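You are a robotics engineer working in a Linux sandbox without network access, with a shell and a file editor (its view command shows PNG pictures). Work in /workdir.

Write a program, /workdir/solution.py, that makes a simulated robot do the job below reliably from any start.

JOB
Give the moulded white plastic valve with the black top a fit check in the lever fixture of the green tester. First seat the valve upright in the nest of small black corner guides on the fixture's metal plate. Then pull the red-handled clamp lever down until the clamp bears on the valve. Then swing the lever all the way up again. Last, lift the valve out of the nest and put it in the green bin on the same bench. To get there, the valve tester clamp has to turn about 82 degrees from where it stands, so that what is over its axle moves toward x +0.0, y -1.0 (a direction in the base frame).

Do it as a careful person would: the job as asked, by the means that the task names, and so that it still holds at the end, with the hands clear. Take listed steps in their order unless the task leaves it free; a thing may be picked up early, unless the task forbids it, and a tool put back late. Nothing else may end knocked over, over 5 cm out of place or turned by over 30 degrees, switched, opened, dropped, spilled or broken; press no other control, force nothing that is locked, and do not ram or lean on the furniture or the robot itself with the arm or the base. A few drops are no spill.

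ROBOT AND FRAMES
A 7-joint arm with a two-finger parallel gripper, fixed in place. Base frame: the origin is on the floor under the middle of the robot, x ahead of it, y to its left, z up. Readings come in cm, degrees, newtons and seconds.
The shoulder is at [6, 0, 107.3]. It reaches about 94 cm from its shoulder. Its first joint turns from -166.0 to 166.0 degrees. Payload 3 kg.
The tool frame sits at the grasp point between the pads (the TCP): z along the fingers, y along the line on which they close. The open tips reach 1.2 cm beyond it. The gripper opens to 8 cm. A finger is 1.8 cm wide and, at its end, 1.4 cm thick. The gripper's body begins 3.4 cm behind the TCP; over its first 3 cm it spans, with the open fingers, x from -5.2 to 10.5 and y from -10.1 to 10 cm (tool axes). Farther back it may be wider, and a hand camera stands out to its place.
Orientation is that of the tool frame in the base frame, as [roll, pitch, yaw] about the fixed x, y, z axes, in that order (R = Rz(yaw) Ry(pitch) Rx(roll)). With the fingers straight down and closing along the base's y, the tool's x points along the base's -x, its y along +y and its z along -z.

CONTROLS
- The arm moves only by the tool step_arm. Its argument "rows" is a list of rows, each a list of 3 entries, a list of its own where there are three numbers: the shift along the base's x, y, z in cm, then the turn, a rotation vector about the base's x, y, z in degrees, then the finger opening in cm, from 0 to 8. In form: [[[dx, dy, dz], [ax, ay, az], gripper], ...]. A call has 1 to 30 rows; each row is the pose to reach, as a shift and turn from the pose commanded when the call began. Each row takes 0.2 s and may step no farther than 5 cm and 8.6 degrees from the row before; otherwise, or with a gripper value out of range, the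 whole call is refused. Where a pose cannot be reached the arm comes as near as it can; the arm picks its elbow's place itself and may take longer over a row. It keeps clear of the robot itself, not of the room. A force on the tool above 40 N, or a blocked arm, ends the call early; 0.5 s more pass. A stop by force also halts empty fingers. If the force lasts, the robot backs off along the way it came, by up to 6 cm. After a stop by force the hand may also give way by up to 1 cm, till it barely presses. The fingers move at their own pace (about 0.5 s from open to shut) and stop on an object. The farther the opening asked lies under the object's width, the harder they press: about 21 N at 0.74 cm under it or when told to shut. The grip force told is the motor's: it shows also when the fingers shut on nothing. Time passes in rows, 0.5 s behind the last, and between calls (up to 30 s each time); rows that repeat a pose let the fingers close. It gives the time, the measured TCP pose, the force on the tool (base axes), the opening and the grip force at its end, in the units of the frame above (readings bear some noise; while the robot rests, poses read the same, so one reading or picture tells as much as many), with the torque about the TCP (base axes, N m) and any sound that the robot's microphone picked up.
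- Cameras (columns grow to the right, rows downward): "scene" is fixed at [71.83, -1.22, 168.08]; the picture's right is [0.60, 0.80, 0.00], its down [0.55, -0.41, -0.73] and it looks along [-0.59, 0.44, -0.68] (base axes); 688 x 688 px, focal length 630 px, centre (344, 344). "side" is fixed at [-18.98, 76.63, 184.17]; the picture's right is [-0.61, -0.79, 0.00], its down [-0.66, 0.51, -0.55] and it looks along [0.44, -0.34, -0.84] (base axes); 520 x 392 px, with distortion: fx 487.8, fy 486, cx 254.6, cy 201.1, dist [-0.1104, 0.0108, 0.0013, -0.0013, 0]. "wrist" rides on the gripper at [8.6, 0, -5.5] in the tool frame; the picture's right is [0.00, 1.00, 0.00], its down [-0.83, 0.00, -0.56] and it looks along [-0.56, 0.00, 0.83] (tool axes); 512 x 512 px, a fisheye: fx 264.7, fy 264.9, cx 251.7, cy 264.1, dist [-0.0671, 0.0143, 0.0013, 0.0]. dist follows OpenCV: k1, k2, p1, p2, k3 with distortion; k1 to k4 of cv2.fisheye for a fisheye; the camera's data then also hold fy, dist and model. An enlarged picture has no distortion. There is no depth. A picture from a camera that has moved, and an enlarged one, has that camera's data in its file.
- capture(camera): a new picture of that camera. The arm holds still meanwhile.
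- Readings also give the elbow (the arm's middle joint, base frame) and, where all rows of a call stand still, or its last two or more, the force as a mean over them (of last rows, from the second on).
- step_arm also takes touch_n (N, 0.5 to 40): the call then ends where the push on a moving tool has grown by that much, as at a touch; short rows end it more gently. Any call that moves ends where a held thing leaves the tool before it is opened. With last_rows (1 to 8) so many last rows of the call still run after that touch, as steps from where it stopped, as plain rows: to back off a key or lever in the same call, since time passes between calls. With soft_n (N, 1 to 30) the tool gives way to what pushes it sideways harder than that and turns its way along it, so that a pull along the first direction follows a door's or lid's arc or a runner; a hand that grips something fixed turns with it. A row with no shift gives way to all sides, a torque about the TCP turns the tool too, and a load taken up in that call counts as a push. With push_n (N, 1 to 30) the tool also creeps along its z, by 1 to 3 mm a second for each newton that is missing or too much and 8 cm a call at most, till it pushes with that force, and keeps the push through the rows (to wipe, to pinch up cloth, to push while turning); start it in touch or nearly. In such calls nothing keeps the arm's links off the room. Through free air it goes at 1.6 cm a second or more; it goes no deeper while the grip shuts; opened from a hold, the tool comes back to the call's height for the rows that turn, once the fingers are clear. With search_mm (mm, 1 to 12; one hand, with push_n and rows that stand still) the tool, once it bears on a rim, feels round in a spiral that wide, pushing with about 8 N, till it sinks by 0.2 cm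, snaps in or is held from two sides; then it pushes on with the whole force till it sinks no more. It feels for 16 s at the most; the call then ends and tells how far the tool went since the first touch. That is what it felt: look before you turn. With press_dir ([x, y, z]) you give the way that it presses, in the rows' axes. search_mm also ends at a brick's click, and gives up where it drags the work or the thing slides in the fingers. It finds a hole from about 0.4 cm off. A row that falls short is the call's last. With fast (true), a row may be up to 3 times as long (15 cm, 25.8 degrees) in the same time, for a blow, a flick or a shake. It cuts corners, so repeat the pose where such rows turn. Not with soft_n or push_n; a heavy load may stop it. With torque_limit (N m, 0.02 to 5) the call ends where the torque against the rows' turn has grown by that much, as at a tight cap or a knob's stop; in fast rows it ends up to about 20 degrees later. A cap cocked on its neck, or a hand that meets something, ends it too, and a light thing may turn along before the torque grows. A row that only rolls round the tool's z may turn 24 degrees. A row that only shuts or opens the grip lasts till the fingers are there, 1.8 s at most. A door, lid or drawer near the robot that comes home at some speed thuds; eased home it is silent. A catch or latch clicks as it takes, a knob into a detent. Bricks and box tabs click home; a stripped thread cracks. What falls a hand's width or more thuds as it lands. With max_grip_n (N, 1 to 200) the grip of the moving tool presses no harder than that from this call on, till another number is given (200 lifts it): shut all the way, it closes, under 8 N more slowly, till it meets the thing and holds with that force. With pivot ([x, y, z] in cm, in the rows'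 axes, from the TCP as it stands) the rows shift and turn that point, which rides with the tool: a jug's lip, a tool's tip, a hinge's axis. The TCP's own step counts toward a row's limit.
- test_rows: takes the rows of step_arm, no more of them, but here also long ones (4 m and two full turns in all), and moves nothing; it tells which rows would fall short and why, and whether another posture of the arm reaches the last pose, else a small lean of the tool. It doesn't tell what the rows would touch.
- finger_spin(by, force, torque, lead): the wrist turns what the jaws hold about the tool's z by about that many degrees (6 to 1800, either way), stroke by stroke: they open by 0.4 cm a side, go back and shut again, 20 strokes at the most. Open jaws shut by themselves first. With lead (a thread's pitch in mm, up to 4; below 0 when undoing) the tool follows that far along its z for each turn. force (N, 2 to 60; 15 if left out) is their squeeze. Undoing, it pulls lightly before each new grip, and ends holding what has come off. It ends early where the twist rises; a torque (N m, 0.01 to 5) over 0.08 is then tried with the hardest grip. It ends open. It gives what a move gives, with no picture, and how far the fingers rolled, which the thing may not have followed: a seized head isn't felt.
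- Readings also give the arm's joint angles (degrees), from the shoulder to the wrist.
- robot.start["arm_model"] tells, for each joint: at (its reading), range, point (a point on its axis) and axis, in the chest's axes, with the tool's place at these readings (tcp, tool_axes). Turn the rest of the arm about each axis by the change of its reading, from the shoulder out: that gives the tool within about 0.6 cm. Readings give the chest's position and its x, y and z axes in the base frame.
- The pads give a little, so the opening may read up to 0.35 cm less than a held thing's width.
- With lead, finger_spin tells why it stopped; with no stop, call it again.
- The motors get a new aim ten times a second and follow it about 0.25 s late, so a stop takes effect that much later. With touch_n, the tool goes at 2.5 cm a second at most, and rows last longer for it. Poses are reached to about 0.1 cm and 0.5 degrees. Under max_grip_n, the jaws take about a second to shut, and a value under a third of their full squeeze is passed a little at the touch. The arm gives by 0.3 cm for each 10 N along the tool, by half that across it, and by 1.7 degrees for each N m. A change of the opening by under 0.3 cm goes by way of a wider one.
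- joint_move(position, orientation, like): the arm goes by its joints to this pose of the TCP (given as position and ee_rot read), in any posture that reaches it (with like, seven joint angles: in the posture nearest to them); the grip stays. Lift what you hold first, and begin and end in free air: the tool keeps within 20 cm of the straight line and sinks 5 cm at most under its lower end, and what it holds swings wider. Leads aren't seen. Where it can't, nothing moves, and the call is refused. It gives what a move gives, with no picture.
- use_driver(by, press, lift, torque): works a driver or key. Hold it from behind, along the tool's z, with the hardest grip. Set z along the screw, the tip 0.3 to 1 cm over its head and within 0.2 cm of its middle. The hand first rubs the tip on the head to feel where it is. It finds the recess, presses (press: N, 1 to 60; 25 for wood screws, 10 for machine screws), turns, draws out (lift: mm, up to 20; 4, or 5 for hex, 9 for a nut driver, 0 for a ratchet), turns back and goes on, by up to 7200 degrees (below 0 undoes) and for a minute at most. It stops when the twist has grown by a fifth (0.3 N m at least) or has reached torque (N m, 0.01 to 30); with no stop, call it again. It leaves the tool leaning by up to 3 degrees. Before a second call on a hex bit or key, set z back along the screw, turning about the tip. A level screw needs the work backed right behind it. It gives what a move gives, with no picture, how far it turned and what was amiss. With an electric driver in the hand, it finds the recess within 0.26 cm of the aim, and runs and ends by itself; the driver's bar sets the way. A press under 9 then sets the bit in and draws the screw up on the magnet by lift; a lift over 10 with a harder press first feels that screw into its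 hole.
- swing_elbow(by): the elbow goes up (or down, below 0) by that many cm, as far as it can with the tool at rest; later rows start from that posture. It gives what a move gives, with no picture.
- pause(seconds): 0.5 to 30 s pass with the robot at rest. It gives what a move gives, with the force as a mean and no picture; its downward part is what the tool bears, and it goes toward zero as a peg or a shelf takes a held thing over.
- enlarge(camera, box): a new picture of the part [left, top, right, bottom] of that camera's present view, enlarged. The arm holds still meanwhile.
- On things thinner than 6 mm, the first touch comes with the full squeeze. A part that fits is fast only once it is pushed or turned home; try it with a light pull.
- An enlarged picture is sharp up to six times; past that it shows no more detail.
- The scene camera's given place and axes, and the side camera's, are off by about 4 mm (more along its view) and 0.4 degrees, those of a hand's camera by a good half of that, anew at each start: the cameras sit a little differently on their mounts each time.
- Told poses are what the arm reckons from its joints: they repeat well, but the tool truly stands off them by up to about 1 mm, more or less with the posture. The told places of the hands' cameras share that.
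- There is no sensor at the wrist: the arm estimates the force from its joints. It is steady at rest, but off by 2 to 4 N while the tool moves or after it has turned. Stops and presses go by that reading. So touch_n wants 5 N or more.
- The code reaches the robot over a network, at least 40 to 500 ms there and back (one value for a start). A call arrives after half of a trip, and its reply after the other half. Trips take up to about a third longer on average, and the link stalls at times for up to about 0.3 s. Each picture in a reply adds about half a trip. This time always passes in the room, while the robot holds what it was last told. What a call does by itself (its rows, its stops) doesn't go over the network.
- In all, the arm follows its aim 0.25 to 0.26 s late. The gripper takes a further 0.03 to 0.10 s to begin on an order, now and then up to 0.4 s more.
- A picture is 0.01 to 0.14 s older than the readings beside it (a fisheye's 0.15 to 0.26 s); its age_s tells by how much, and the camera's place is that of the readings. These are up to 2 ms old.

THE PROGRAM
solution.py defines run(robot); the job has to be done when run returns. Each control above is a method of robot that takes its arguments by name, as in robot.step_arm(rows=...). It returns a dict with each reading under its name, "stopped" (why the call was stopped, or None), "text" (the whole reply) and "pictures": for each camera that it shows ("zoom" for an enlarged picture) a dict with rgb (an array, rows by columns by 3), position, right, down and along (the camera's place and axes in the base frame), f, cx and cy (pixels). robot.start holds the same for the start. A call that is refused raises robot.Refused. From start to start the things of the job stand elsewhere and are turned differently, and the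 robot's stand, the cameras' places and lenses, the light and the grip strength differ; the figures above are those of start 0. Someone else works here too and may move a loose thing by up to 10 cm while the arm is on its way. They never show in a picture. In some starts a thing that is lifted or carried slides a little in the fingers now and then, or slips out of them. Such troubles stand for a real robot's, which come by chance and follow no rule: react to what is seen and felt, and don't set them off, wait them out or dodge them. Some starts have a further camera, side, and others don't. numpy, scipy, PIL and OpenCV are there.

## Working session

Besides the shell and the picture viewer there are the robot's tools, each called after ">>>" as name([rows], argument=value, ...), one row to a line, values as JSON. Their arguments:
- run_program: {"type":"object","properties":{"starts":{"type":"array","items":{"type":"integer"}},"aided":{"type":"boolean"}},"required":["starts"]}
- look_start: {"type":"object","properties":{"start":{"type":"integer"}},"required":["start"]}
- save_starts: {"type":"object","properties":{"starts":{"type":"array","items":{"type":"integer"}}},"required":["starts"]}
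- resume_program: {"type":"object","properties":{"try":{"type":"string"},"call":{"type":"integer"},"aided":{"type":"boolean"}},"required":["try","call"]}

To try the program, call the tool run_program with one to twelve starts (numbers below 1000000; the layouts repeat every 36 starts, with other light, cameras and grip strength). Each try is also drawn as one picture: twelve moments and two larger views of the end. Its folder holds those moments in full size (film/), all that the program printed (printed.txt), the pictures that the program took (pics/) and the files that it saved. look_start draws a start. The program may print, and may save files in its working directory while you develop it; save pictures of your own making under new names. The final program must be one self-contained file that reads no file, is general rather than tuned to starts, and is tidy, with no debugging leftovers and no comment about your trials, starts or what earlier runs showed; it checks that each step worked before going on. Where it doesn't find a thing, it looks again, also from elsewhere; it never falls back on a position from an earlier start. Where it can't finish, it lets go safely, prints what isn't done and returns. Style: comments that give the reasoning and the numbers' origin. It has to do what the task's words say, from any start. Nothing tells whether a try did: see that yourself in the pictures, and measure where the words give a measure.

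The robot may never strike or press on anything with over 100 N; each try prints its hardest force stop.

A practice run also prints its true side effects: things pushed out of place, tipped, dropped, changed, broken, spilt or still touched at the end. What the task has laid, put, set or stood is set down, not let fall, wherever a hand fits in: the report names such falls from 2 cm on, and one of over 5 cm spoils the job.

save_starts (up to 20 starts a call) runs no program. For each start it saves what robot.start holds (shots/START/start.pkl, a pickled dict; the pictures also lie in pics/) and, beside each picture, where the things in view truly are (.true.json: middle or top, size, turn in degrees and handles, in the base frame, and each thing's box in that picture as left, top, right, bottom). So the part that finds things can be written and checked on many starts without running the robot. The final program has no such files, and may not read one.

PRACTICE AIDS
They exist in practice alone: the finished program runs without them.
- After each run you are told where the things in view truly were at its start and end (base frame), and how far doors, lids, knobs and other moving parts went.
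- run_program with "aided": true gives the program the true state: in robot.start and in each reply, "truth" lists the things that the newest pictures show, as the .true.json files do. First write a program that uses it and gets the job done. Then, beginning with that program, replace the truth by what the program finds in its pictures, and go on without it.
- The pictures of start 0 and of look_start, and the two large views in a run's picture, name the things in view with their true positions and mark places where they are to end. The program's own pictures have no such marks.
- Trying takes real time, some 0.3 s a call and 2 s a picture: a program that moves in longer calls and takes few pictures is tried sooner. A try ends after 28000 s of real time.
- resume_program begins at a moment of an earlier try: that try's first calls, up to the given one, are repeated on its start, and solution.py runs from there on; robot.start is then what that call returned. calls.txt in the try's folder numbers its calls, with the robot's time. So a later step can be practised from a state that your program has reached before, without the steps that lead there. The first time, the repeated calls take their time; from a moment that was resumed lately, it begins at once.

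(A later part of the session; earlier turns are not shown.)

```bash
cd /workdir && cat dev/b_plan.py
```

```text
# ---------------------------------------------------------------- the hand, and the room it needs
SHOULDER = np.array([6.0, 0.0, 107.3])


def hand(lean=0.0):
    """Fingers down and closing along x, the camera on the -y side; the wrist leans that way by `lean`."""
    return turn("x", lean) @ turn("z", 90) @ turn("y", 180)


def bearing(x, y):
    """The turn about z that points the y axis away from the shoulder at this place."""
    return np.degrees(np.arctan2(y, x - SHOULDER[0])) - 90


def twist(tools):
    """The hand's turn against the arm. The last joint allows about -120 to 210, so the count breaks beyond."""
    heading = np.degrees(np.arctan2(-tools[..., 1, 1], -tools[..., 0, 1]))
    return wrap(heading - bearing(tools[..., 0, 3], tools[..., 1, 3]), low=-150)


def cramp(tools):
    """How much nearer than 36 the wrist, 20.7 behind the TCP, is to the shoulder. From there on the arm eases its
    folded elbow by swinging it aside, toward the stand's mast; at about 29 the elbow folds no farther."""
    return np.maximum(36 - norm((tools @ shift(z=-20.7))[..., :3, 3] - SHOULDER, axis=-1), 0)


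def blend(a, b, step, angle, length=0):
    """Tool poses from a to b, both included, at most `step` and `angle` apart (and enough for a way of `length`).
    The turn about the vertical goes the way round that the last joint allows, which may be the longer one."""
    swing = twist(b) - twist(a) + wrap(bearing(*b[:2, 3]) - bearing(*a[:2, 3]))
    by, tilt = between(a, moved(b, 0, (0, 0, -swing)))
    count = int(max(norm(by) / step, length / step, (abs(swing) + norm(tilt)) / angle)) + 1
    share = np.linspace(0, 1, count + 1)[:, None]
    return moved(moved(np.repeat(a[None], count + 1, axis=0), share * by, share * tilt), 0, share * (0, 0, swing))


def edges(*boxes):
    """Points at most 1 cm apart on the edges of the boxes."""
    return np.array([point for box in boxes for axis in range(3) for point in itertools.product(
        *(np.linspace(*s, int(abs(s[1] - s[0])) + 2) if i == axis else s for i, s in enumerate(box)))])


OPEN = 6.0  # the coil is 3.2 wide, which leaves 1.4 to either finger
HAND_HULL = edges(((-0.9, 0.9), (-4.4, 4.4), (-0.7, 1.2)),      # finger tips, opened that far
                  ((-0.9, 0.9), (-5.6, 5.6), (-3.4, -2.2)),     # knuckles
                  ((-3.2, 3.2), (-10.1, 10.1), (-10.0, -3.4)),  # palm
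                  ((-5.2, -3.2), (-3.0, 3.0), (-10.0, -4.0)),   # the bulge on its back
                  ((7.0, 10.5), (-2.5, 2.5), (-8.0, -4.5)),     # camera
                  ((-4.5, 4.5), (-4.5, 4.5), (-31.0, -10.0)))   # wrist
VALVE_HULL = edges(BODY, COIL, BARBS)


def load(grasp):
    """The hull of the hand with the valve in it. A grasp is the tool's pose in the valve's frame."""
    return np.vstack([HAND_HULL, apply(inv(grasp), VALVE_HULL)])


# The coil is pinched 1.5 over the valve's centre, so that the fingers stay above the barbs. With a lean of 14 the
# hand's back clears the raised lever at the nest, and the camera still clears the bin's rim. Leans of 44 and -66
# reach both a lying valve and a standing one, so they stand it up. Across the barbs (90, 270) the pads would meet
# the terminals, and a shallow pinch holds less well: both cost extra.
LEAN = 14
GRASPS = [(abs(lean - LEAN) / 12 + 8 * (side % 180 > 0) + 3 * shallow,
           turn("z", side) @ shift(z=1.5) @ hand(lean) @ shift(z=-shallow))
          for side in (0, 90, 180, 270) for shallow in (0, 0.7, 1.3)
          for lean in (LEAN, 0, -14, 28, -30, 44, -48, -66, -74, 80, -90, 95)]

# Where the wide palm has no room, the hand comes in askew by so much, and the closing pads turn the valve square.
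SKEWS = np.array([0, -15, 15, -30, 30])


def serves(grasp, rest):
    """Whether the hand is clear of a flat support on which the valve rests like this."""
    return apply(rest @ grasp, HAND_HULL)[:, 2].min() > apply(rest, VALVE_HULL)[:, 2].min() + MARGINS[-1]


def standoff(tool):
    """Back along the fingers till they are clear of the valve, and the camera sees it between them."""
    return tool @ shift(z=-7)


def way_out(tool):
    """Straight up off the support, then back along the fingers, away from the lever. That ends at the height for
    carrying, 3.2: a valve that slips from there lands below the finger tips and has not far to fall."""
    return [raised(tool, 1.2), raised(tool, 1.2) @ shift(z=-2.1)]


# ---------------------------------------------------------------- the bench
# Boxes as (x, y, top), in the frames of their things.
PLATE_BOX = (-11, 11), (-12, 12), 0
FIXED = [PLATE_BOX,
         *((sorted(x), sorted(y), z[1]) for x, y, z in GUIDES),
         ((6, 9.9), (-1.6, 1.6), 3.3), ((-9.9, -6), (-1.6, 1.6), 3.3),  # brass blocks with their sealing cups
         ((-3, 3), (5.8, 12), 11), ((-1.5, 1.5), (5, 9), 29),           # the post and the raised lever
         ((-10.7, -5.3), (6.5, 9.5), 15),                               # pressure gauge
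         ((11.3, 38.5), (-9, 11), 18.5), ((14, 36), (0, 4), 23),        # the tester with its knobs, and its handle
         ((61, 100), (-35, 14), 4),                                     # turntable
         ((-60, 100), (14, 40), 60)]                                    # the rail and the shelf at the back
BIN_FLOOR = (-7, 7), (-10, 10), 0.3
BIN_WALLS = [((-7, -6.7), (-10, 10), 6), ((6.7, 7), (-10, 10), 6), ((-7, 7), (9.7, 10), 6), ((-7, 7), (-10, -9.7), 6)]
CUFF_BOX = (-2.2, 2.2), (-2.2, 2.2), 5.5
VALVE_BOX = (-4.2, 4.2), (-4.2, 4.2), 4.2  # about its centre, however it lies
WORK_AREA = (-19, 60), (-37, -8)           # the free part of the bench, in the nest frame
VALVE_AREA = WORK_AREA[0], (-37, 5)        # the same with the plate

# Things are located to about 0.4. Keep well off them where there is room, and at least that far where there isn't.
MARGINS = 1.6, 1.0, 0.4


class HeightMap:
    """The tops of boxes, each given with its frame, over the bench; all are grown by the margin."""
    CELL, REACH = 0.2, 125

    def __init__(self, boxes, margin=0.0):
        size = int(2 * self.REACH / self.CELL)
        self.tops, self.margin = np.full((size, size), BENCH_Z, np.float32), margin
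        for pose, (x, y, top) in sorted(boxes, key=lambda item: item[0][2, 3] + item[1][2]):
            x, y = np.add(x, (-margin, margin)), np.add(y, (-margin, margin))
            corners = apply(pose, np.array([(x[i], y[j], top) for i, j in ((0, 0), (1, 0), (1, 1), (0, 1))]))
            cv2.fillConvexPoly(self.tops, self.cells(corners), float(corners[0, 2]))

    def cells(self, points):
        return np.clip(np.int32((points[..., :2] + self.REACH) / self.CELL), 0, len(self.tops) - 1)

    def rise(self, poses, hull):
        """How far each pose has to go up for the hull to be clear; below 0, how far it may come down."""
        points = apply(np.float32(poses), np.float32(hull))
        cells = self.cells(points)
        return (self.tops[cells[..., 1], cells[..., 0]] + self.margin - points[..., 2]).max(axis=-1)

    def settle(self, valves):
        """Poses of the valve moved up or down till it rests on what is under it."""
        return raised(valves, self.rise(valves, VALVE_HULL))


class Bench:
    """Where the fixture, the bin and the cuff stand, and the ways between them."""

    def __init__(self, nest):
        self.nest, self.bin, self.cuff = nest, None, None

    def spots(self, area, step):
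        return apply(self.nest, np.array([(x, y, -PLATE) for x, y in grid(*area, step)]))

    def confine(self, poses, area):
        """Each pose shifted to the nearest place in the area. Beyond the bench's edges lie a cream floor, a black
        stand and a blue cabinet, which would pass for the things that are sought."""
        places = (inv(self.nest) @ poses)[:, :2, 3]
        return moved(poses, (np.clip(places, *np.transpose(area)) - places) @ self.nest[:3, :2].T)

    def may_hold_valve(self, points):
        """Not in the black tester, nor at the area's very edge, where a fit ends that was drawn to things beyond."""
        places = apply(inv(self.nest), points)[:, :2]
        return inside(places, np.add(VALVE_AREA, (0.5, -0.5))) & ~inside(places, ((10, 60), (-10, 5)))

    def floors(self):
        return HeightMap([(self.nest, PLATE_BOX)] + ([] if self.bin is None else [(self.bin, BIN_FLOOR)]))

    def maps(self, valve=None, margins=MARGINS):
        """Height maps from the widest margin to the narrowest, with the valve in them if it is to be avoided."""
        boxes = [(self.nest, box) for box in FIXED]
        if self.bin is not None:
            boxes += [(self.bin, box) for box in (BIN_FLOOR, *BIN_WALLS)]
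        if self.cuff is not None:
            boxes.append((self.cuff, CUFF_BOX))
        if valve is not None:
            boxes.append((shift(*valve[:3, 3]), VALVE_BOX))
        return [HeightMap(boxes, margin) for margin in margins]

    def route(self, start, end, hull, valve=None):
        """Tool poses from start to end that climb over what they must, and go round it where that is cheaper."""
        maps = self.maps(valve)
        heights = next((m for m in maps if m.rise([start, end], hull).max() <= 0), maps[-1])

        def course(vias):
            corners = np.array([start[:2, 3], *vias, end[:2, 3]])
            along = np.r_[0, np.cumsum(norm(np.diff(corners, axis=0), axis=1) + 1e-6)]
            poses = blend(start, end, 1.5, 5, along[-1])
            for axis in range(2):
                poses[:, axis, 3] = np.interp(np.linspace(0, along[-1], len(poses)), along, corners[:, axis])
            # Ramps, since the arm rounds off sharp corners. One cm of extra height costs as much as the way itself.
            steps = np.arange(len(poses))
            rise = (np.maximum(heights.rise(poses, hull), 0) - 1.2 * abs(steps - steps[:, None])).max(axis=1)
            poses = raised(poses, rise)
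            return along[-1] * (1 + rise.mean() + (cramp(poses) ** 2).mean() / 10) + 3 * len(vias), poses

        # Detours keep off the tester's knobs, and 5 cm inside the bench's edges, where a slipping valve is safe.
        vias, points = [], self.spots(((-15, 55), (-33, -18)), 5)[:, :2]
        for _ in range(2):
            choices = [vias[:i] + [point] + vias[i:] for point in points for i in range(len(vias) + 1)]
            vias = min([vias] + choices, key=lambda choice: course(choice)[0])
        return [*course(vias)[1], end]


def tightness(maps, poses, hull):
    """For each pose, how many of the margins the hull does not keep; endless if it keeps none."""
    broken = sum(heights.rise(poses, hull) > 0 for heights in maps)
    return np.where(broken == len(maps), np.inf, broken)


def effort(maps, tools):
    """The cost of each tool pose at the valve, with the way in to it: for lack of room, and for nearing the limits
    of the last joint and the elbow."""
    way_in = np.array([tools, tools @ shift(z=-3), standoff(tools)])
    fold, twists = cramp(way_in).max(axis=0), twist(tools)
    return (tightness(maps, way_in, HAND_HULL).max(axis=0) + np.where(fold < 6, fold ** 2 / 12, np.inf)
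            + (twists / 100) ** 2 + np.maximum(-110 - twists, 0) / 5)


def cheapest(choices, count):
    """Choices are tuples that begin with their cost."""
    return sorted((choice for choice in choices if np.isfinite(choice[0])), key=lambda choice: choice[0])[:count]


# ---------------------------------------------------------------- the arm
# Joint angles that lead the elbow up, back and round the stand's mast, when the arm begins wrapped round it.
ROUND_THE_MAST = [(110, -40, 60, 80, 20, 125, 100), (150, -55, 0, 90, 0, 140, 90), (150, -70, 0, 110, 0, 140, 90),
                  (60, -70, 0, 110, 0, 140, 60), (60, -30, 0, 105, 0, 105, 30)]
OFF_THE_MAST = 20, 10, 20, -20, 0, 10, 0  # a first step that takes the forearm away from it


class Arm:
    def __init__(self, robot):
        self.robot, self.opening = robot, OPEN
        self.note(robot.start)

    def note(self, reply):
        self.pose = shift(*reply["position"]) @ turn("xyz", reply["ee_rot"])
        self.width, self.stopped = reply["width"], reply["stopped"]
        self.force, self.joints = np.array(reply["contact_force"]), np.array(reply["joint angles"])

    def path(self, waypoints, step, angle):
        corners = [self.pose, *waypoints]
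        return [pose for a, b in zip(corners, corners[1:]) for pose in blend(a, b, step, angle)[1:]]

    def rows(self, poses):
        return [[*(part.tolist() for part in between(self.pose, pose)), self.opening] for pose in poses]

    def reaches(self, *waypoints):
        return not self.robot.test_rows(rows=self.rows(self.path(waypoints, 30, 60))).get("would fall short")

    def follow(self, *waypoints, step=3.0, **limits):
        """Go through the waypoints in straight lines; False if the arm was stopped or fell short."""
        poses = self.path(waypoints, step, 7)
        while poses:
            # 20 rows stay under half a turn. The last is repeated, so that the arm has caught up when it answers.
            part, poses = poses[:20], poses[20:]
            self.note(self.robot.step_arm(rows=self.rows(part + part[-1:]), **limits))
            if self.stopped or not near(self.pose, part[-1], 0.7, 1.5):
                return False
        return True

    def feel(self, *waypoints, force):
        """Creep through the waypoints; True if that ended at a touch."""
        return not self.follow(*waypoints, step=0.4, touch_n=force) and bool(self.stopped)

    def fingers(self, opening, squeeze=200):
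        self.opening = opening
        self.note(self.robot.step_arm(rows=self.rows([self.pose]), max_grip_n=squeeze))

    def rest(self, seconds):
        self.note(self.robot.pause(seconds=seconds))

    def pose_at(self, joints):
        """The tool's pose that the arm's model gives for these joint angles."""
        start, model = self.robot.start, self.robot.start["arm_model"]
        pose = shift(*start["chest position"])
        pose[:3, :3] = np.transpose(start["chest axes"])
        for at, point, axis, angle in zip(model["at"], model["point"], model["axis"], joints):
            rotation = np.divide(axis, norm(axis)) * (angle - at)
            pose = pose @ moved(shift(*point), 0, rotation) @ inv(shift(*point))
        tool = shift(*model["tcp"])
        tool[:3, :3] = np.transpose(model["tool_axes"])
        return pose @ tool

    def take_posture(self, pose, joints):
        """Go by the joints to the pose, in the posture nearest to these angles. Where that is refused, stay."""
        angles = Rotation.from_matrix(pose[:3, :3]).as_euler("xyz", degrees=True)
        with suppress(self.robot.Refused):
            self.note(self.robot.joint_move(position=pose[:3, 3].tolist(), orientation=angles.tolist(),
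                                            like=[float(angle) for angle in joints]))

    def unwind(self):
        for joints in (self.joints + OFF_THE_MAST, *ROUND_THE_MAST):
            self.take_posture(self.pose_at(joints), joints)

    def straighten(self):
        """From move to move the elbow drifts aside, till the first or the third joint is at its end. This brings
        the arm back into the upright plane through the tool. It needs free air, as the tool sways meanwhile."""
        _, tilt, aside, elbow, _, wrist, roll = self.joints
        if abs(aside) > 15:
            heading = bearing(*self.pose[:2, 3]) + 90
            self.take_posture(self.pose, (heading, tilt * np.cos(np.radians(aside)), 0, elbow, 0, wrist, roll))
```

```bash
cd /workdir && cat dev/c_job.py | head -330
```

```text
# ---------------------------------------------------------------- the job
STEPS = ["seat the valve in the nest", "pull the clamp down on it", "swing the lever up", "put the valve in the bin"]
# Places to look from, in the nest frame. The first shows the whole work area; the others are nearer its ends.
OUTLOOKS = [shift(8, -22, 32) @ hand(), shift(-4, -26, 24) @ hand(), shift(32, -26, 28) @ hand()]
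AT_NEST = shift(0, -9, 15) @ hand(LEAN)  # all four guides are in view from here
GRIP_RADIUS = 18.3                       # from the lever's axle: the outer part of the red handle
LEVER_SLACK = 6                          # how far the felt angle may be off: 1.9 cm at that radius
ATTEMPTS = 16                            # for each move of the valve, regrips and slips included


def both_ways(pose):
    """Turned by half about its own z, the valve grips and fits alike, and the bin looks nearly alike."""
    return [pose, pose @ turn("z", 180)]


class Job:
    def __init__(self, robot):
        self.robot, self.arm = robot, Arm(robot)
        self.mount = self.arm.pose, View(robot.start["pictures"]["wrist"])
        self.bench = self.tint = None
        self.valve = None      # its pose, while it is known to stand free
        self.grasp = None      # the tool's pose in its frame, while it is in the fingers
        self.angle = LEVER_UP  # the lever's, as last seen or felt
        self.barred = []       # tool poses in which the hand has failed to get to the valve
        self.done = 0          # how many of the steps

    # ------------------------------------------------ looking
    def view(self, picture, tint=None):
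        return View(picture, self.bench and self.bench.nest, tint)

    def look(self, camera="wrist"):
        picture = self.robot.capture(camera=camera)["pictures"][camera]
        return self.view(picture, self.tint if camera == "wrist" else None)

    def zoom(self, point, radius):
        """The hand camera's enlarged picture of what lies within the radius of the point."""
        tool, camera = self.mount  # the camera rides on the tool, so its first picture serves to aim it
        point = apply(tool @ inv(self.arm.pose), np.array([point]))
        centre = np.ravel(camera.project(point))
        half = radius * camera.lens["f"] / norm(point - camera.position)
        box = np.clip(np.r_[centre - half, centre + half], 0, [camera.width, camera.height] * 2)
        if min(box[2:] - box[:2]) < half:
            return self.look()
        return self.view(self.robot.enlarge(camera="wrist", box=[int(b) for b in box])["pictures"]["zoom"], self.tint)

    def find_fixture(self):
        """Roughly in the first pictures, then from above, then close up."""
        # The fixture faces the robot, give or take, and is within its reach.
        guesses = [shift(x, y, BENCH_Z + PLATE) @ turn("z", yaw) for x, y in grid((-84, 96), (-90, 90), 6)
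                   for yaw in range(0, 360, 30)
                   if 40 < np.hypot(x - SHOULDER[0], y) < 90 and abs(wrap(bearing(x, y) - yaw)) < 80]
        views = [View(picture) for picture in self.robot.start["pictures"].values()]
        for attempt, swing in enumerate((-35, 70, -35)):
            nest, match = fit(TESTER, views, guesses, (4, 4, 0), (0, 0, 12), keep=60, penalty=0, evenly=True)
            if match <= SEEN:
                # Swinging about the shoulder gives the hand camera a new view and takes the arm out of the others'.
                self.arm.follow(shift(*SHOULDER) @ turn("z", swing) @ shift(*-SHOULDER) @ self.arm.pose)
            elif self.measure_nest(nest, OUTLOOKS[attempt % 2]):
                return
            views = [self.look(camera) for camera in self.robot.start["pictures"]]
        raise Trouble("the fixture is not to be seen")

    def measure_nest(self, nest, outlook):
        """The hand goes down to the nest only once it has seen it from above."""
        self.bench = Bench(nest)
        if not self.arm.reaches(nest @ outlook):
            self.arm.unwind()
        self.look_from(outlook)
        if not self.fit_nest(self.zoom(nest[:3, 3], 14), slack=2.5):
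            return False
        self.travel(self.bench.nest @ AT_NEST)
        return self.fit_nest(self.zoom(self.bench.nest[:3, 3], 11), slack=1.0)

    def fit_nest(self, view, slack):
        guesses = [self.bench.nest @ shift(x, y) @ turn("z", yaw * slack)
                   for x, y in grid((-slack, slack), (-slack, slack), slack / 4) for yaw in (-2, 0, 2)]
        nest, match = fit(NEST, [view], guesses, (0.3, 0.3, 0), (0, 0, 2), keep=6, rounds=12)
        if match > SEEN:
            self.bench.nest = nest
        return match > SEEN

    def outlooks(self, pose):
        """The nearest to this pose first."""
        return sorted(OUTLOOKS, key=lambda outlook: norm(between(pose, self.bench.nest @ outlook)[0][:2]))

    def look_from(self, outlook):
        """Much bare bench is in view from there, so this picture also gives the tint for the close ones."""
        if self.travel(self.bench.nest @ outlook):
            self.arm.straighten()
        self.tint = None
        view = self.look()
        self.tint = view.tint
        return view

    def find_loose_things(self, view):
        """From above, where little hides them. One that is much out of view keeps the place where it was last seen."""
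        settle = partial(self.bench.confine, area=WORK_AREA)
        for name, shape, step, yaws in (("bin", BIN, 5, range(0, 360, 45)), ("cuff", CUFF, 2, [0])):
            guesses = [shift(*spot) @ turn("z", yaw) for spot in self.bench.spots(WORK_AREA, step) for yaw in yaws]
            pose, _ = fit(shape, [view], guesses, (step / 2, step / 2, 0), (0, 0, 15), settle, keep=8, rounds=6)
            pose, match = fit(shape, [view], both_ways(pose), (1, 1, 0), (0, 0, 4), settle, rounds=8)
            if match > (SEEN if getattr(self.bench, name) is None else 0.65):
                setattr(self.bench, name, pose)

    def track_loose_things(self, view):
        """Someone may push the bin or the cuff by up to 10 cm. On the way only parts of them are in view, so a new
        place must show 500 pixels of the thing's colour, little else, and a quarter more of it than the old place.
        A shift under 3 may be the scene camera's own error."""
        for name, shape in (("bin", BIN), ("cuff", CUFF)):
            old = getattr(self.bench, name)
            if old is None:
                continue
            guesses = [moved(old, (x, y, 0)) for x, y in grid((-10, 10), (-10, 10), 2.5) if np.hypot(x, y) < 11]
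            new, _ = fit(shape, [view], guesses, (1.2, 1.2, 0), (0, 0, 3), keep=4, rounds=6)
            score = agreement(shape, [view], [new])[0, 0]
            before, after = agreement(shape, [view], [old, new], penalty=0)[0]
            if (score > max(500 / view.lens["f"] ** 2, 0.8 * after) and after > 1.25 * before
                    and not near(old, new, 3, 180) and inside((inv(self.bench.nest) @ new)[:2, 3], WORK_AREA)):
                setattr(self.bench, name, new)

    def sight_valve(self, point):
        """Look closely for the valve about this point; how well it matches, or 0. A poor match counts only where
        it bears out what was expected."""
        views, floors, centre = [self.zoom(point, 9)], self.bench.floors(), point[:2]

        def settle(poses):
            return floors.settle(self.bench.confine(poses, VALVE_AREA))

        # A valve that is not where it was expected draws the fit toward it; the search then starts anew from there.
        for _ in range(3):
            guesses = np.vstack([shift(*centre + offset) @ RESTS for offset in grid((-2, 2), (-2, 2), 2)])
            valve, match = fit(VALVE, views, guesses, (1, 1, 0), (0, 0, 12), settle, keep=30)
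            if norm(valve[:2, 3] - centre) < 2:
                break
            centre = valve[:2, 3]
        # It may also lean on something; that is believed only if it explains the picture clearly better.
        leaning, leaning_match = fit(VALVE, views, both_ways(valve), (0.7, 0.7, 0), (15, 15, 10), settle)
        if leaning_match > match + 0.1:
            valve, match = leaning, leaning_match
        believed = (match > (SEEN if norm(valve[:2, 3] - point[:2]) < 3 else SURE)
                    and self.bench.may_hold_valve(valve[None, :3, 3])[0])
        self.valve = valve if believed else None
        return match * believed

    def search_valve(self):
        """From each outlook in turn, look closely at the three likeliest places. A poor match serves only if no good
        one turns up."""
        spots, found = self.bench.spots(VALVE_AREA, 1) + (0, 0, FOOT), []
        spots = spots[self.bench.may_hold_valve(spots)]
        for outlook in self.outlooks(self.arm.pose):
            view = self.look_from(outlook)
            self.find_loose_things(view)
            # Likely is where cream meets black, and, since a bright picture burns the cream out, where black stands
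            # alone. From there, the coil's half width is about 10 pixels.
            cream, black, around = (cv2.GaussianBlur(view.evidence[name].clip(0), (0, 0), blur)
                                    for name, blur in (("cream", 10), ("gloss", 10), ("gloss", 24)))
            likely = np.minimum(cream, black) + 0.5 * (black - 1.5 * around)
            ranked = spots[np.argsort(-view.read(likely, spots[None])[0])]
            for _ in range(3):
                found.append((self.sight_valve(ranked[0]), self.valve))
                if found[-1][0] > SURE:
                    return
                ranked = ranked[norm(ranked - ranked[0], axis=1) > 8]
        _, self.valve = max(found, key=lambda item: item[0])
        if self.valve is None:
            raise Trouble("the valve is not to be seen")

    def check_grasp(self, view):
        """The valve may slide or swing between the pads. Its coil is as dark as they are, which blunts the fit, so
        a change is believed only if it matches clearly better than any shift within the camera's own error."""
        tool = self.arm.pose
        expected = tool @ inv(self.grasp)
        _, to_beat = fit(VALVE, [view], both_ways(expected), (0.1, 0.1, 0.1), (0, 0, 0), rounds=6)
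        valve, match = fit(VALVE, [view], both_ways(expected), (0.5, 0.2, 0.5), (0, 8, 0), axes=tool[:3, :3])
        if match > max(SURE, to_beat + 0.1):
            valve = min(both_ways(valve), key=lambda pose: norm(between(pose, expected)[1]))
            aside = between(valve, expected)[0] @ tool[:3, 1]  # the pads keep it centred between them
            self.grasp = inv(moved(valve, aside * tool[:3, 1])) @ tool

    def seated(self):
        """Seen from where the nest was measured, so that the camera's own error drops out: upright, along the
        nest, and within the 0.8 of play that the guides leave it."""
        seat = self.bench.nest @ shift(z=FOOT)
        self.travel(self.bench.nest @ AT_NEST)
        return self.sight_valve(seat[:3, 3]) > 0 and any(near(self.valve, pose, 0.7, 8) for pose in both_ways(seat))

    def binned(self):
        """Seen from above, with the hand clear: its centre is within the walls and under the rim."""
        self.find_loose_things(self.look_from(self.outlooks(self.valve)[0]))
        if not self.sight_valve(self.valve[:3, 3]):
            self.search_valve()
        return inside((inv(self.bench.bin) @ self.valve)[:3, 3], ((-6, 6), (-9, 9), (0, 5)))

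    # ------------------------------------------------ choosing how to take the valve and where to put it
    def nest_places(self):
        """Poses for the valve, each with a cost."""
        return [(0, pose) for pose in both_ways(self.bench.nest @ shift(z=FOOT))]

    def bin_places(self):
        return [(abs(y), self.bench.bin @ shift(0, y, BIN_FLOOR[2] + FOOT) @ turn("z", yaw))
                for y in (0, -2.5, 2.5) for yaw in range(0, 360, 20)]

    def free_places(self, rest=np.eye(4)):
        """Resting like this on the bench or the plate's front; each costs what it takes to stand it up from there."""
        bench = self.bench
        spots = np.vstack([bench.spots(((-12, 37), (-26, -19)), 7), bench.spots(((-5, 5), (-8, -8)), 5)])
        if bench.bin is not None:
            spots = spots[~inside(apply(inv(bench.bin), spots)[:, :2], BIN_FLOOR[:2])]
        places = np.array([shift(*spot) @ turn("z", yaw) @ rest for spot in spots for yaw in range(0, 360, 30)])
        places, maps = bench.floors().settle(places), bench.maps()
        grasps = cheapest([item for item in GRASPS if serves(item[1], rest) and serves(item[1], np.eye(4))], 8)
        costs = np.min([cost + effort(maps, places @ grasp) for cost, grasp in grasps], axis=0, initial=30)
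        return list(zip(costs + norm(places[:, :2, 3] - self.arm.pose[:2, 3], axis=1) / 20, places))

    def best_places(self, places, grasp, tool, maps):
        """The six cheapest places that have room for the valve and the hand. The farther the hand has to turn from
        `tool`, the longer the valve is in the air."""
        costs, places = map(np.array, zip(*places))
        costs = (costs + tightness(maps, raised(places, MARGINS[0] + 0.5), VALVE_HULL) + effort(maps, places @ grasp)
                 + abs(twist(places @ grasp) - twist(tool)) / 100)
        return cheapest(zip(costs, places), 6)

    def choose_grasp(self, places):
        """The cheapest grasp that has room and is within reach, both at the valve and at one of the places, and
        the pose in which the hand comes in to it; both in the valve's frame."""
        maps, choices = self.bench.maps(), []
        for cost, grasp in GRASPS:
            picks = np.array([moved(self.valve @ grasp, 0, (0, 0, skew)) for skew in SKEWS])
            free = [not any(near(pick, pose, 2, 10) for pose in self.barred) for pick in picks]
            costs = np.where(free, cost + effort(maps, picks) + abs(SKEWS) / 4, np.inf)
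            for cost, pick in cheapest(zip(costs, picks), 1):
                choices += [(cost + more, grasp, pick, place @ grasp)
                            for more, place in self.best_places(places, grasp, pick, maps)]
        for _, grasp, pick, put in cheapest(choices, 80):
            if self.arm.reaches(standoff(pick), pick, way_out(pick)[1], way_out(put)[1], put, standoff(put)):
                return grasp, inv(self.valve) @ pick
        return None

    def choose_drag(self):
        """The cheapest straight way, level and clear, on which to slide the valve to where a grasp has room: the
        hand's pose on its top, in the valve's frame, and the shift."""
        valve, maps, (bare,), choices = self.valve, self.bench.maps(), self.bench.maps(margins=[0]), []
        costs, grasps = map(np.array, zip(*(item for item in GRASPS if serves(item[1], valve))))
        height = apply(valve, VALVE_HULL)[:, 2].max() + 1.2  # with the finger tips on its middle, or on its body
        tools = np.array([shift(*(valve @ shift(z=z))[:2, 3], height) @ turn("z", yaw) @ hand(lean)
                          for z in (0, -2) for yaw in range(0, 360, 30) for lean in (0, -25, 25)])
        for heading, length in itertools.product(range(0, 360, 20), (5, 10, 15)):
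            way = np.array([shift(*turn("z", heading)[:2, 0] * part) for part in np.linspace(0, length, 6)])
            # It starts in touch with what it lies against, and may brush the nest's low guides.
            if abs(bare.rise(way[1:] @ valve, VALVE_HULL)).max() < 0.5:
                cost = (costs + effort(maps, way[-1] @ valve @ grasps)).min() + length / 5
                choices += [(cost + more, tool, way[-1])
                            for more, tool in zip(effort(maps, way[:, None] @ tools).max(axis=0), tools)]
        for _, tool, slide in cheapest(choices, 20):
            if self.arm.reaches(standoff(tool), tool, slide @ tool, standoff(slide @ tool)):
                return inv(valve) @ tool, slide[:3, 3]
        return None

    def choose_place(self, places):
        """The same for the valve as it sits in the fingers now."""
        for _, place in self.best_places(places, self.grasp, self.arm.pose, self.bench.maps()):
            put = place @ self.grasp
            if self.arm.reaches(way_out(put)[1], put, standoff(put)):
                return place
        return None

    # ------------------------------------------------ moving the valve
    def travel(self, pose):
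        """With the hand empty; False if the arm fell short."""
        arm = self.arm
        arm.opening = OPEN
        if near(arm.pose, pose, 0.3, 1) or arm.follow(*self.bench.route(arm.pose, pose, HAND_HULL, self.valve)):
            return True
        if arm.stopped:
            raise Trouble(f"something is in the arm's way ({arm.stopped})")
        return False

    def holding(self):
        return self.grasp is not None and 2.4 < self.arm.width < 4.8  # the coil or the body, any way round

    def close_in(self, approach):
        """Go to the standoff of this pose in the valve's frame, and look again. The valve's pose; or None if the arm
        falls short or the valve is not seen where it was taken to be, and then the next try comes another way."""
        expected = self.valve
        if not self.travel(standoff(expected @ approach)):
            self.search_valve()  # for its outlook, where the arm straightens
        elif self.sight_valve(expected[:3, 3]):
            for pose in both_ways(self.valve):
                if near(pose, expected, 1.2, 15):
                    return pose
        self.barred.append(expected @ approach)
        return None

    def drag(self, approach, by):
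        """The shut fingers press on the valve's top and slide it; their rubber holds better than the bench."""
        arm, valve = self.arm, self.close_in(approach)
        if valve is not None:
            arm.fingers(0)
            if arm.feel(raised(valve @ approach, 1.2), raised(valve @ approach, -0.7), force=6):
                arm.follow(moved(arm.pose, by), step=0.5, push_n=6, press_dir=[0, 0, -1])
            arm.follow(raised(arm.pose, 1.2), standoff(arm.pose))
            self.valve = None

    def pick(self, grasp, approach):
        """False if the fingers did not get the valve."""
        arm, valve = self.arm, self.close_in(approach)
        if valve is None:
            return False
        self.valve = None
        if arm.follow(standoff(valve @ approach), valve @ approach, step=1.0, touch_n=10):
            arm.fingers(0)
            self.grasp = grasp if arm.width < 4 else approach  # wider, the pads have jammed on the coil's corners
        else:
            self.barred.append(valve @ approach)
        if self.holding() and arm.follow(*way_out(arm.pose)) and self.holding():
            return True
        self.let_go()
        return False

    def carry(self, places):
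        """Take the valve to one of the places and lower it till it stands there. The way is made in legs of about
        12 cm, with a look after each; False if the valve is lost, or no place is left to go to."""
        arm = self.arm
        for _ in range(16):
            place = self.choose_place(places()) if self.holding() else None
            if place is None:
                return False
            put = place @ self.grasp
            low, over = way_out(put)
```

```bash
cd /workdir && cat dev/c_job.py | tail -n +331; echo -------; cat dev/z_debug.py
```

```text
            if near(arm.pose, over, 0.6, 3):
                # The foot meets its support 1.2 below `low`; a touch sooner than that is something else.
                if arm.follow(over, low, step=1.0, touch_n=8):
                    arm.feel(raised(put, -1.2), force=6)
                if near(arm.pose, put, 1.3, 5):
                    return self.holding()
                arm.follow(over)
            else:
                route = self.bench.route(arm.pose, over, load(self.grasp))
                if not arm.follow(*(route[:9] if len(route) > 12 else route)):
                    return False
            if self.holding():
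                close, wide = self.look(), self.look("scene")
                self.check_grasp(close)
                self.track_loose_things(close.without_hand())
                self.track_loose_things(wide)
        return False

    def let_go(self):
        """Open the hand and draw it back; a valve still in it is first lowered onto what is under it."""
        arm = self.arm
        if self.holding():
            drop = self.bench.floors().rise(arm.pose @ inv(self.grasp), VALVE_HULL)
            if drop < -1.4:
                arm.feel(raised(arm.pose, drop - 1), force=6)
            self.valve = arm.pose @ inv(self.grasp)
        self.grasp = None
        arm.fingers(OPEN)
        arm.follow(standoff(arm.pose))

    def bring(self, places, arrived):
        """Move the valve till it has been set down in one of the places, not dropped there, and is seen to stay."""
        for attempt in range(ATTEMPTS):
            if self.valve is None:
                self.search_valve()
            # Where no one grasp serves both ends, the valve is stood up at a free place and taken anew. Where there
            # is no room even for that, it is first moved there as it lies.
            as_it_lies = partial(self.free_places, RESTS[np.argmax(RESTS[:, 2, :3] @ self.valve[2, :3])])
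            for goal in (places, self.free_places, as_it_lies):
                plan = self.choose_grasp(goal())
                if plan:
                    break
            if not plan:
                # It may have been seen wrongly, so it is sought anew, from one side and the other. Failing that, it
                # is slid out of its corner.
                way = self.choose_drag() if attempt % 2 else None
                if way:
                    self.drag(*way)
                else:
                    self.travel(self.bench.nest @ self.outlooks(self.valve)[attempt // 2 % 2])
                    self.search_valve()
            elif self.pick(*plan):
                placed = self.carry(goal)
                if not placed and not self.carry(self.free_places):
                    self.carry(as_it_lies)
                self.let_go()
                if placed and goal is places and arrived():
                    return
        raise Trouble("the hand cannot take the valve, or cannot get it to its place")

    # ------------------------------------------------ working the lever
    def on_handle(self, angle, radius=GRIP_RADIUS, aside=0.0):
        """The fingers pinch the handle from its sides and let it turn between the pads. While the lever is up, a
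        lean of 30 keeps the wrist from under the shelf; less of it, lower down, folds the arm less."""
        point = (lever(angle) @ shift(aside, -radius))[:3, 3]
        return self.bench.nest @ shift(*point) @ hand(np.interp(angle, (0, LEVER_UP), (22, 30)))

    def off_handle(self):
        return moved(self.on_handle(self.angle) @ shift(z=-5), -3 * self.bench.nest[:3, 1])

    def sight_lever(self):
        """The cameras' errors come to 5 degrees of the lever, so they overrule what is known only by more than 7."""
        angles = np.arange(-5, 95, 0.5)
        poses = [self.bench.nest @ lever(angle) for angle in angles]
        scores, matches = agreement(HANDLE, [self.look(), self.look("scene")], poses)
        best = scores.argmax()
        if matches[best] > SEEN and abs(angles[best] - self.angle) > 7:
            self.angle = angles[best]

    def has_handle(self):
        return 1.6 < self.arm.width < 2.8  # it is 2.2 thick

    def take_handle(self):
        if self.travel(self.off_handle()):
            self.sight_lever()
            if self.arm.follow(self.off_handle(), self.on_handle(self.angle), step=1.0, touch_n=10):
                self.arm.fingers(0, squeeze=20)  # light enough for the handle to turn between the pads

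    def leave_handle(self):
        self.arm.fingers(OPEN)
        self.arm.follow(self.off_handle())
        self.sight_lever()

    def feel_lever(self):
        """Note the lever's angle from where the hand is; the hand's place and the force in the lever's frame."""
        _, y, z = (inv(self.bench.nest @ PIVOT) @ self.arm.pose)[:3, 3]
        self.angle = np.degrees(np.arctan2(z, -y))
        frame = self.bench.nest @ lever(self.angle)
        return (inv(frame) @ self.arm.pose)[:3, 3], self.arm.force @ frame[:3, :3]

    def arc(self, by):
        """The way on by so many degrees. The axle is known to some millimetres only, so each arc begins where the
        hand is and yields to the strain on it: 0.02 cm per N, the arm's own give, beyond the reading's 4 N error."""
        place, force = self.feel_lever()
        aside, inward, _ = place + 0.02 * (force - np.clip(force, -4, 4))
        return [self.on_handle(self.angle + a, -inward, aside) for a in np.linspace(0, by, int(abs(by) / 4) + 2)[1:]]

    def swing(self, end):
        """Swing the lever toward this angle till it is stopped; False if the handle is lost or nothing stops it."""
        way = np.sign(end - LEVER_UP / 2)
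        for _ in range(25):
            _, force = self.feel_lever()
            left = way * (end - self.angle)
            if not self.has_handle() or left < -LEVER_SLACK:
                return False
            if way * force[2] < -8:  # more than the reading's error and the lever's friction together
                self.arm.rest(1.0)
                return True
            # The last 3 degrees go one at a time: against a stop, each adds about 7 N.
            self.arm.follow(*self.arc(way * np.clip(left - 3, 1, 18)), touch_n=25)
        return False

    def work_lever(self, end):
        """True if the lever has met a stop at about this angle."""
        for _ in range(3):
            if not self.has_handle():
                self.take_handle()
            if self.swing(end):
                return abs(self.angle - end) < LEVER_SLACK
            self.leave_handle()
        return False

    def lower_lever(self):
        return self.work_lever(0)  # the clamp meets the valve's top with the lever about level

    def raise_lever(self):
        for _ in range(2):
            stopped = self.work_lever(LEVER_UP)
            self.leave_handle()
            if stopped and self.angle > LEVER_UP - LEVER_SLACK:
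                return
        raise Trouble("the lever does not go all the way up")

    # ------------------------------------------------ the steps in their order
    def check_fit(self):
        """The clamp has borne on the valve if it was stopped there, and the valve was seated before and after."""
        for _ in range(3):
            self.done = 0
            self.bring(self.nest_places, self.seated)
            self.done = 1
            bore = self.lower_lever()
            self.done += bore
            self.raise_lever()
            if self.seated() and bore:
                self.done = 3
                return
        raise Trouble("the clamp does not come down on the valve")

    def store_valve(self):
        for outlook in OUTLOOKS if self.bench.bin is None else self.outlooks(self.bench.bin):
            self.find_loose_things(self.look_from(outlook))
            if self.bench.bin is not None:
                self.bring(self.bin_places, self.binned)
                self.done = 4
                return
        raise Trouble("the bin is not to be seen")


def run(robot):
    job = Job(robot)
    try:
        job.find_fixture()
        job.check_fit()
        job.store_valve()
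    except (Trouble, robot.Refused) as why:
        print(f"Stopped: {why}. Not done: {'; '.join(STEPS[job.done:])}.")
        if job.arm.opening < OPEN:
            job.let_go()
-------


# ======== debug tail
import pickle, time
np.set_printoptions(precision=1, suppress=True)
_LOG, _T, _S, _P = [], {}, {"clock": 0}, []
def _say(*a, loud=False):
    line = "%5.0f " % _S["clock"] + " ".join(("%.2f" % x if isinstance(x, (float, np.floating)) else str(x)) for x in a)
    _P.append(line)
    if loud: print(line)
class _Spy:
    def __init__(s, r): 
        s.r, s.Refused, s.start = r, r.Refused, r.start
        if r.start.get("clock", 0) > 1:
            s.start = dict(r.pause(seconds=.5), pictures={c: r.capture(camera=c)["pictures"][c] for c in ("scene", "wrist")})
        s.see(s.start)
    def see(s, r):
        _S["clock"] = r.get("clock", _S["clock"]); _S["text"] = r.get("text", "")
        for t in r.get("truth", []):
            if t.get("centre", [0, 0, 0])[2] < 125: _T[t["name"]] = t
    def __getattr__(s, n):
        def call(**k):
            r = getattr(s.r, n)(**k); s.see(r); j = _S.get("job")
            if n in ("capture", "enlarge"):
                import sys; tag = [f for f in (sys._getframe(i).f_code.co_name for i in range(2, 5)) if f not in ("w", "look", "zoom")][0]
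                _LOG.append(dict(tag=tag, pics=r["pictures"], T=dict(_T), tool=j.arm.pose, tint=j.tint, grasp=j.grasp, clock=_S["clock"],
                                 bench=j.bench and (j.bench.nest, j.bench.bin, j.bench.cuff), valve=j.valve))
            elif n == "test_rows":
                if r.get("would fall short"): _say("  short", str(r["would fall short"])[:110])
            elif r.get("stopped") and "changed by" not in r["stopped"]: _say("STOP", r["stopped"][:60], np.array(r["position"]), loud=True)
            return r
        return call
def _loc(j, p):
    if p is None: return None
    l = inv(j.bench.nest) @ p
    return "%s yaw %.0f tilt %.0f" % (l[:3, 3], np.degrees(np.arctan2(l[1, 0], l[0, 0])), np.degrees(np.arccos(np.clip(l[2, 2], -1, 1))))
def _err(p, name, key="centre", sym=180):
    t = _T.get(name)
    if not t or p is None: return ""
    return "err %s %.0f" % ((p[:3, 3] - t[key])[:2], (np.degrees(np.arctan2(p[1, 0], p[0, 0])) - t["yaw"] + sym / 2) % sym - sym / 2) + (" ttilt %s" % t["tilt"] if t.get("tilt") else "")
def _wrap(name, after):
    f = getattr(Job, name)
    def w(j, *a, **k):
        _S["q"] = []; _S["g"] = j.grasp
        r = f(j, *a, **k); after(j, r, *a); return r
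    setattr(Job, name, w)
_fit = fit
def fit(*a, **k):
    r = _fit(*a, **k); _S.setdefault("q", []).append(round(float(r[1]), 2)); _S["fit"] = r[0]; return r
def _g(g):
    z = g[:3, 2]; side = np.degrees(np.arctan2(-g[1, 1], -g[0, 1])); zl = turn("z", -side)[:3, :3] @ z
    return "side %.0f lean %.0f at %s" % (side, np.degrees(np.arctan2(zl[1], -zl[2])), g[:3, 3])
def _held(j, r, *a):
    t = _T.get("solenoid valve"); c = inv(j.arm.pose); f = min(both_ways(_S["fit"]), key=lambda p: norm(between(p, j.arm.pose @ inv(j.grasp))[1]))
    _say("held", _S["q"], "fit", (c @ f)[:3, 3], _g(inv(f) @ j.arm.pose)[:18], "true", t and apply(c, np.array([t["centre"]]))[0], t and t["tilt"], "tcp", _loc(j, j.arm.pose)[:20], "ADOPTED" if j.grasp is not _S["g"] else "", loud=j.grasp is not _S["g"])
def _loose(j, r, *a):
    b = j.bench; now = (b.bin, b.cuff); old = _S.get("loose", (None, None)); _S["loose"] = now
    mv = any(o is not None and norm(between(o, n)[0]) > 1.5 for o, n in zip(old, now))
    if mv or len(_S["q"]) == 4 or any(o is not n for o, n in zip(old, now)):
        _say("loose", _S["q"], "bin", _loc(j, b.bin), _err(b.bin, "parts bin", sym=360), "cuff", b.cuff is not None and (inv(b.nest) @ b.cuff)[:2, 3], "MOVED" * mv, loud=mv)
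_wrap("fit_nest", lambda j, r, *a: _say("nest", _S["q"], _err(j.bench.nest, "valve tester nest", "top", 360)))
_wrap("find_loose_things", _loose); _wrap("track_loose_things", _loose)
_wrap("sight_valve", lambda j, r, *a: _say("valve", _S["q"], _loc(j, j.valve), _err(j.valve, "solenoid valve"), loud=j.valve is None or j.valve[2, 2] < .99))
_wrap("check_grasp", _held)
_wrap("choose_grasp", lambda j, r, *a: _say("grasp", r is not None and (_g(r[0]), round(twist(j.valve @ r[1])), "skew", round(norm(between(*r)[1]))), len(a[0]), loud=r is not None and ("lean 14 " not in _g(r[0]) or not near(*r, 1, 1))))
_wrap("choose_drag", lambda j, r, *a: _say("drag", r and (r[1], (j.valve @ r[0])[:3, 2]), loud=True))
_wrap("drag", lambda j, r, *a: _say("dragged", j.arm.stopped, loud=True))
_wrap("pick", lambda j, r, *a: _say("pick", r, j.arm.width, j.arm.joints.round(), cramp(j.arm.pose), loud=not r))
_wrap("carry", lambda j, r, *a: _say("carry", r, j.arm.width, _loc(j, j.arm.pose)[:22], j.arm.force, loud=not r))
_wrap("sight_lever", lambda j, r, *a: _say("lever", j.angle, _T.get("valve tester clamp", {}).get("now")))
_wrap("arc", lambda j, r, *a: _say("  arc", j.angle, a[0], *j.feel_lever(), j.arm.width))
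_wrap("swing", lambda j, r, *a: _say("swing", r, j.angle, j.feel_lever()[1], j.arm.width, j.arm.joints.round(), loud=not r))
_wrap("seated", lambda j, r, *a: _say("seated", r, loud=not r))
_wrap("binned", lambda j, r, *a: _say("binned", r, loud=not r))
_follow = Arm.follow
def _f(a, *w, **k):
    r = _follow(a, *w, **k)
    if not r and not a.stopped: _say("SHORT", a.joints.round(), _S["text"][:0], between(a.pose, w[-1])[0], loud=True)
    return r
Arm.follow = _f
_re = Arm.straighten
def _r(a):
    j, p = a.joints, a.pose; _re(a)
    if abs(j[2]) > 15: _say("elbow", j.round(), a.joints.round(), norm(between(p, a.pose)[0]), a.stopped, loud=abs(a.joints[2]) > 20 or abs(j[2]) > 80)
Arm.straighten = _r
_wrap("look_from", lambda j, r, *a: _say("joints", j.arm.joints.round()))
_init, _run = Job.__init__, run
def _newinit(j, r): _S["job"] = j; _init(j, r)
Job.__init__ = _newinit
def run(robot):
    t = time.process_time()
    try: _run(_Spy(robot))
    finally:
        _say("cpu", time.process_time() - t)
        pickle.dump(_LOG, open("log.pkl", "wb")); open("trace.txt", "w").write("\n".join(_P) + "\n")
```

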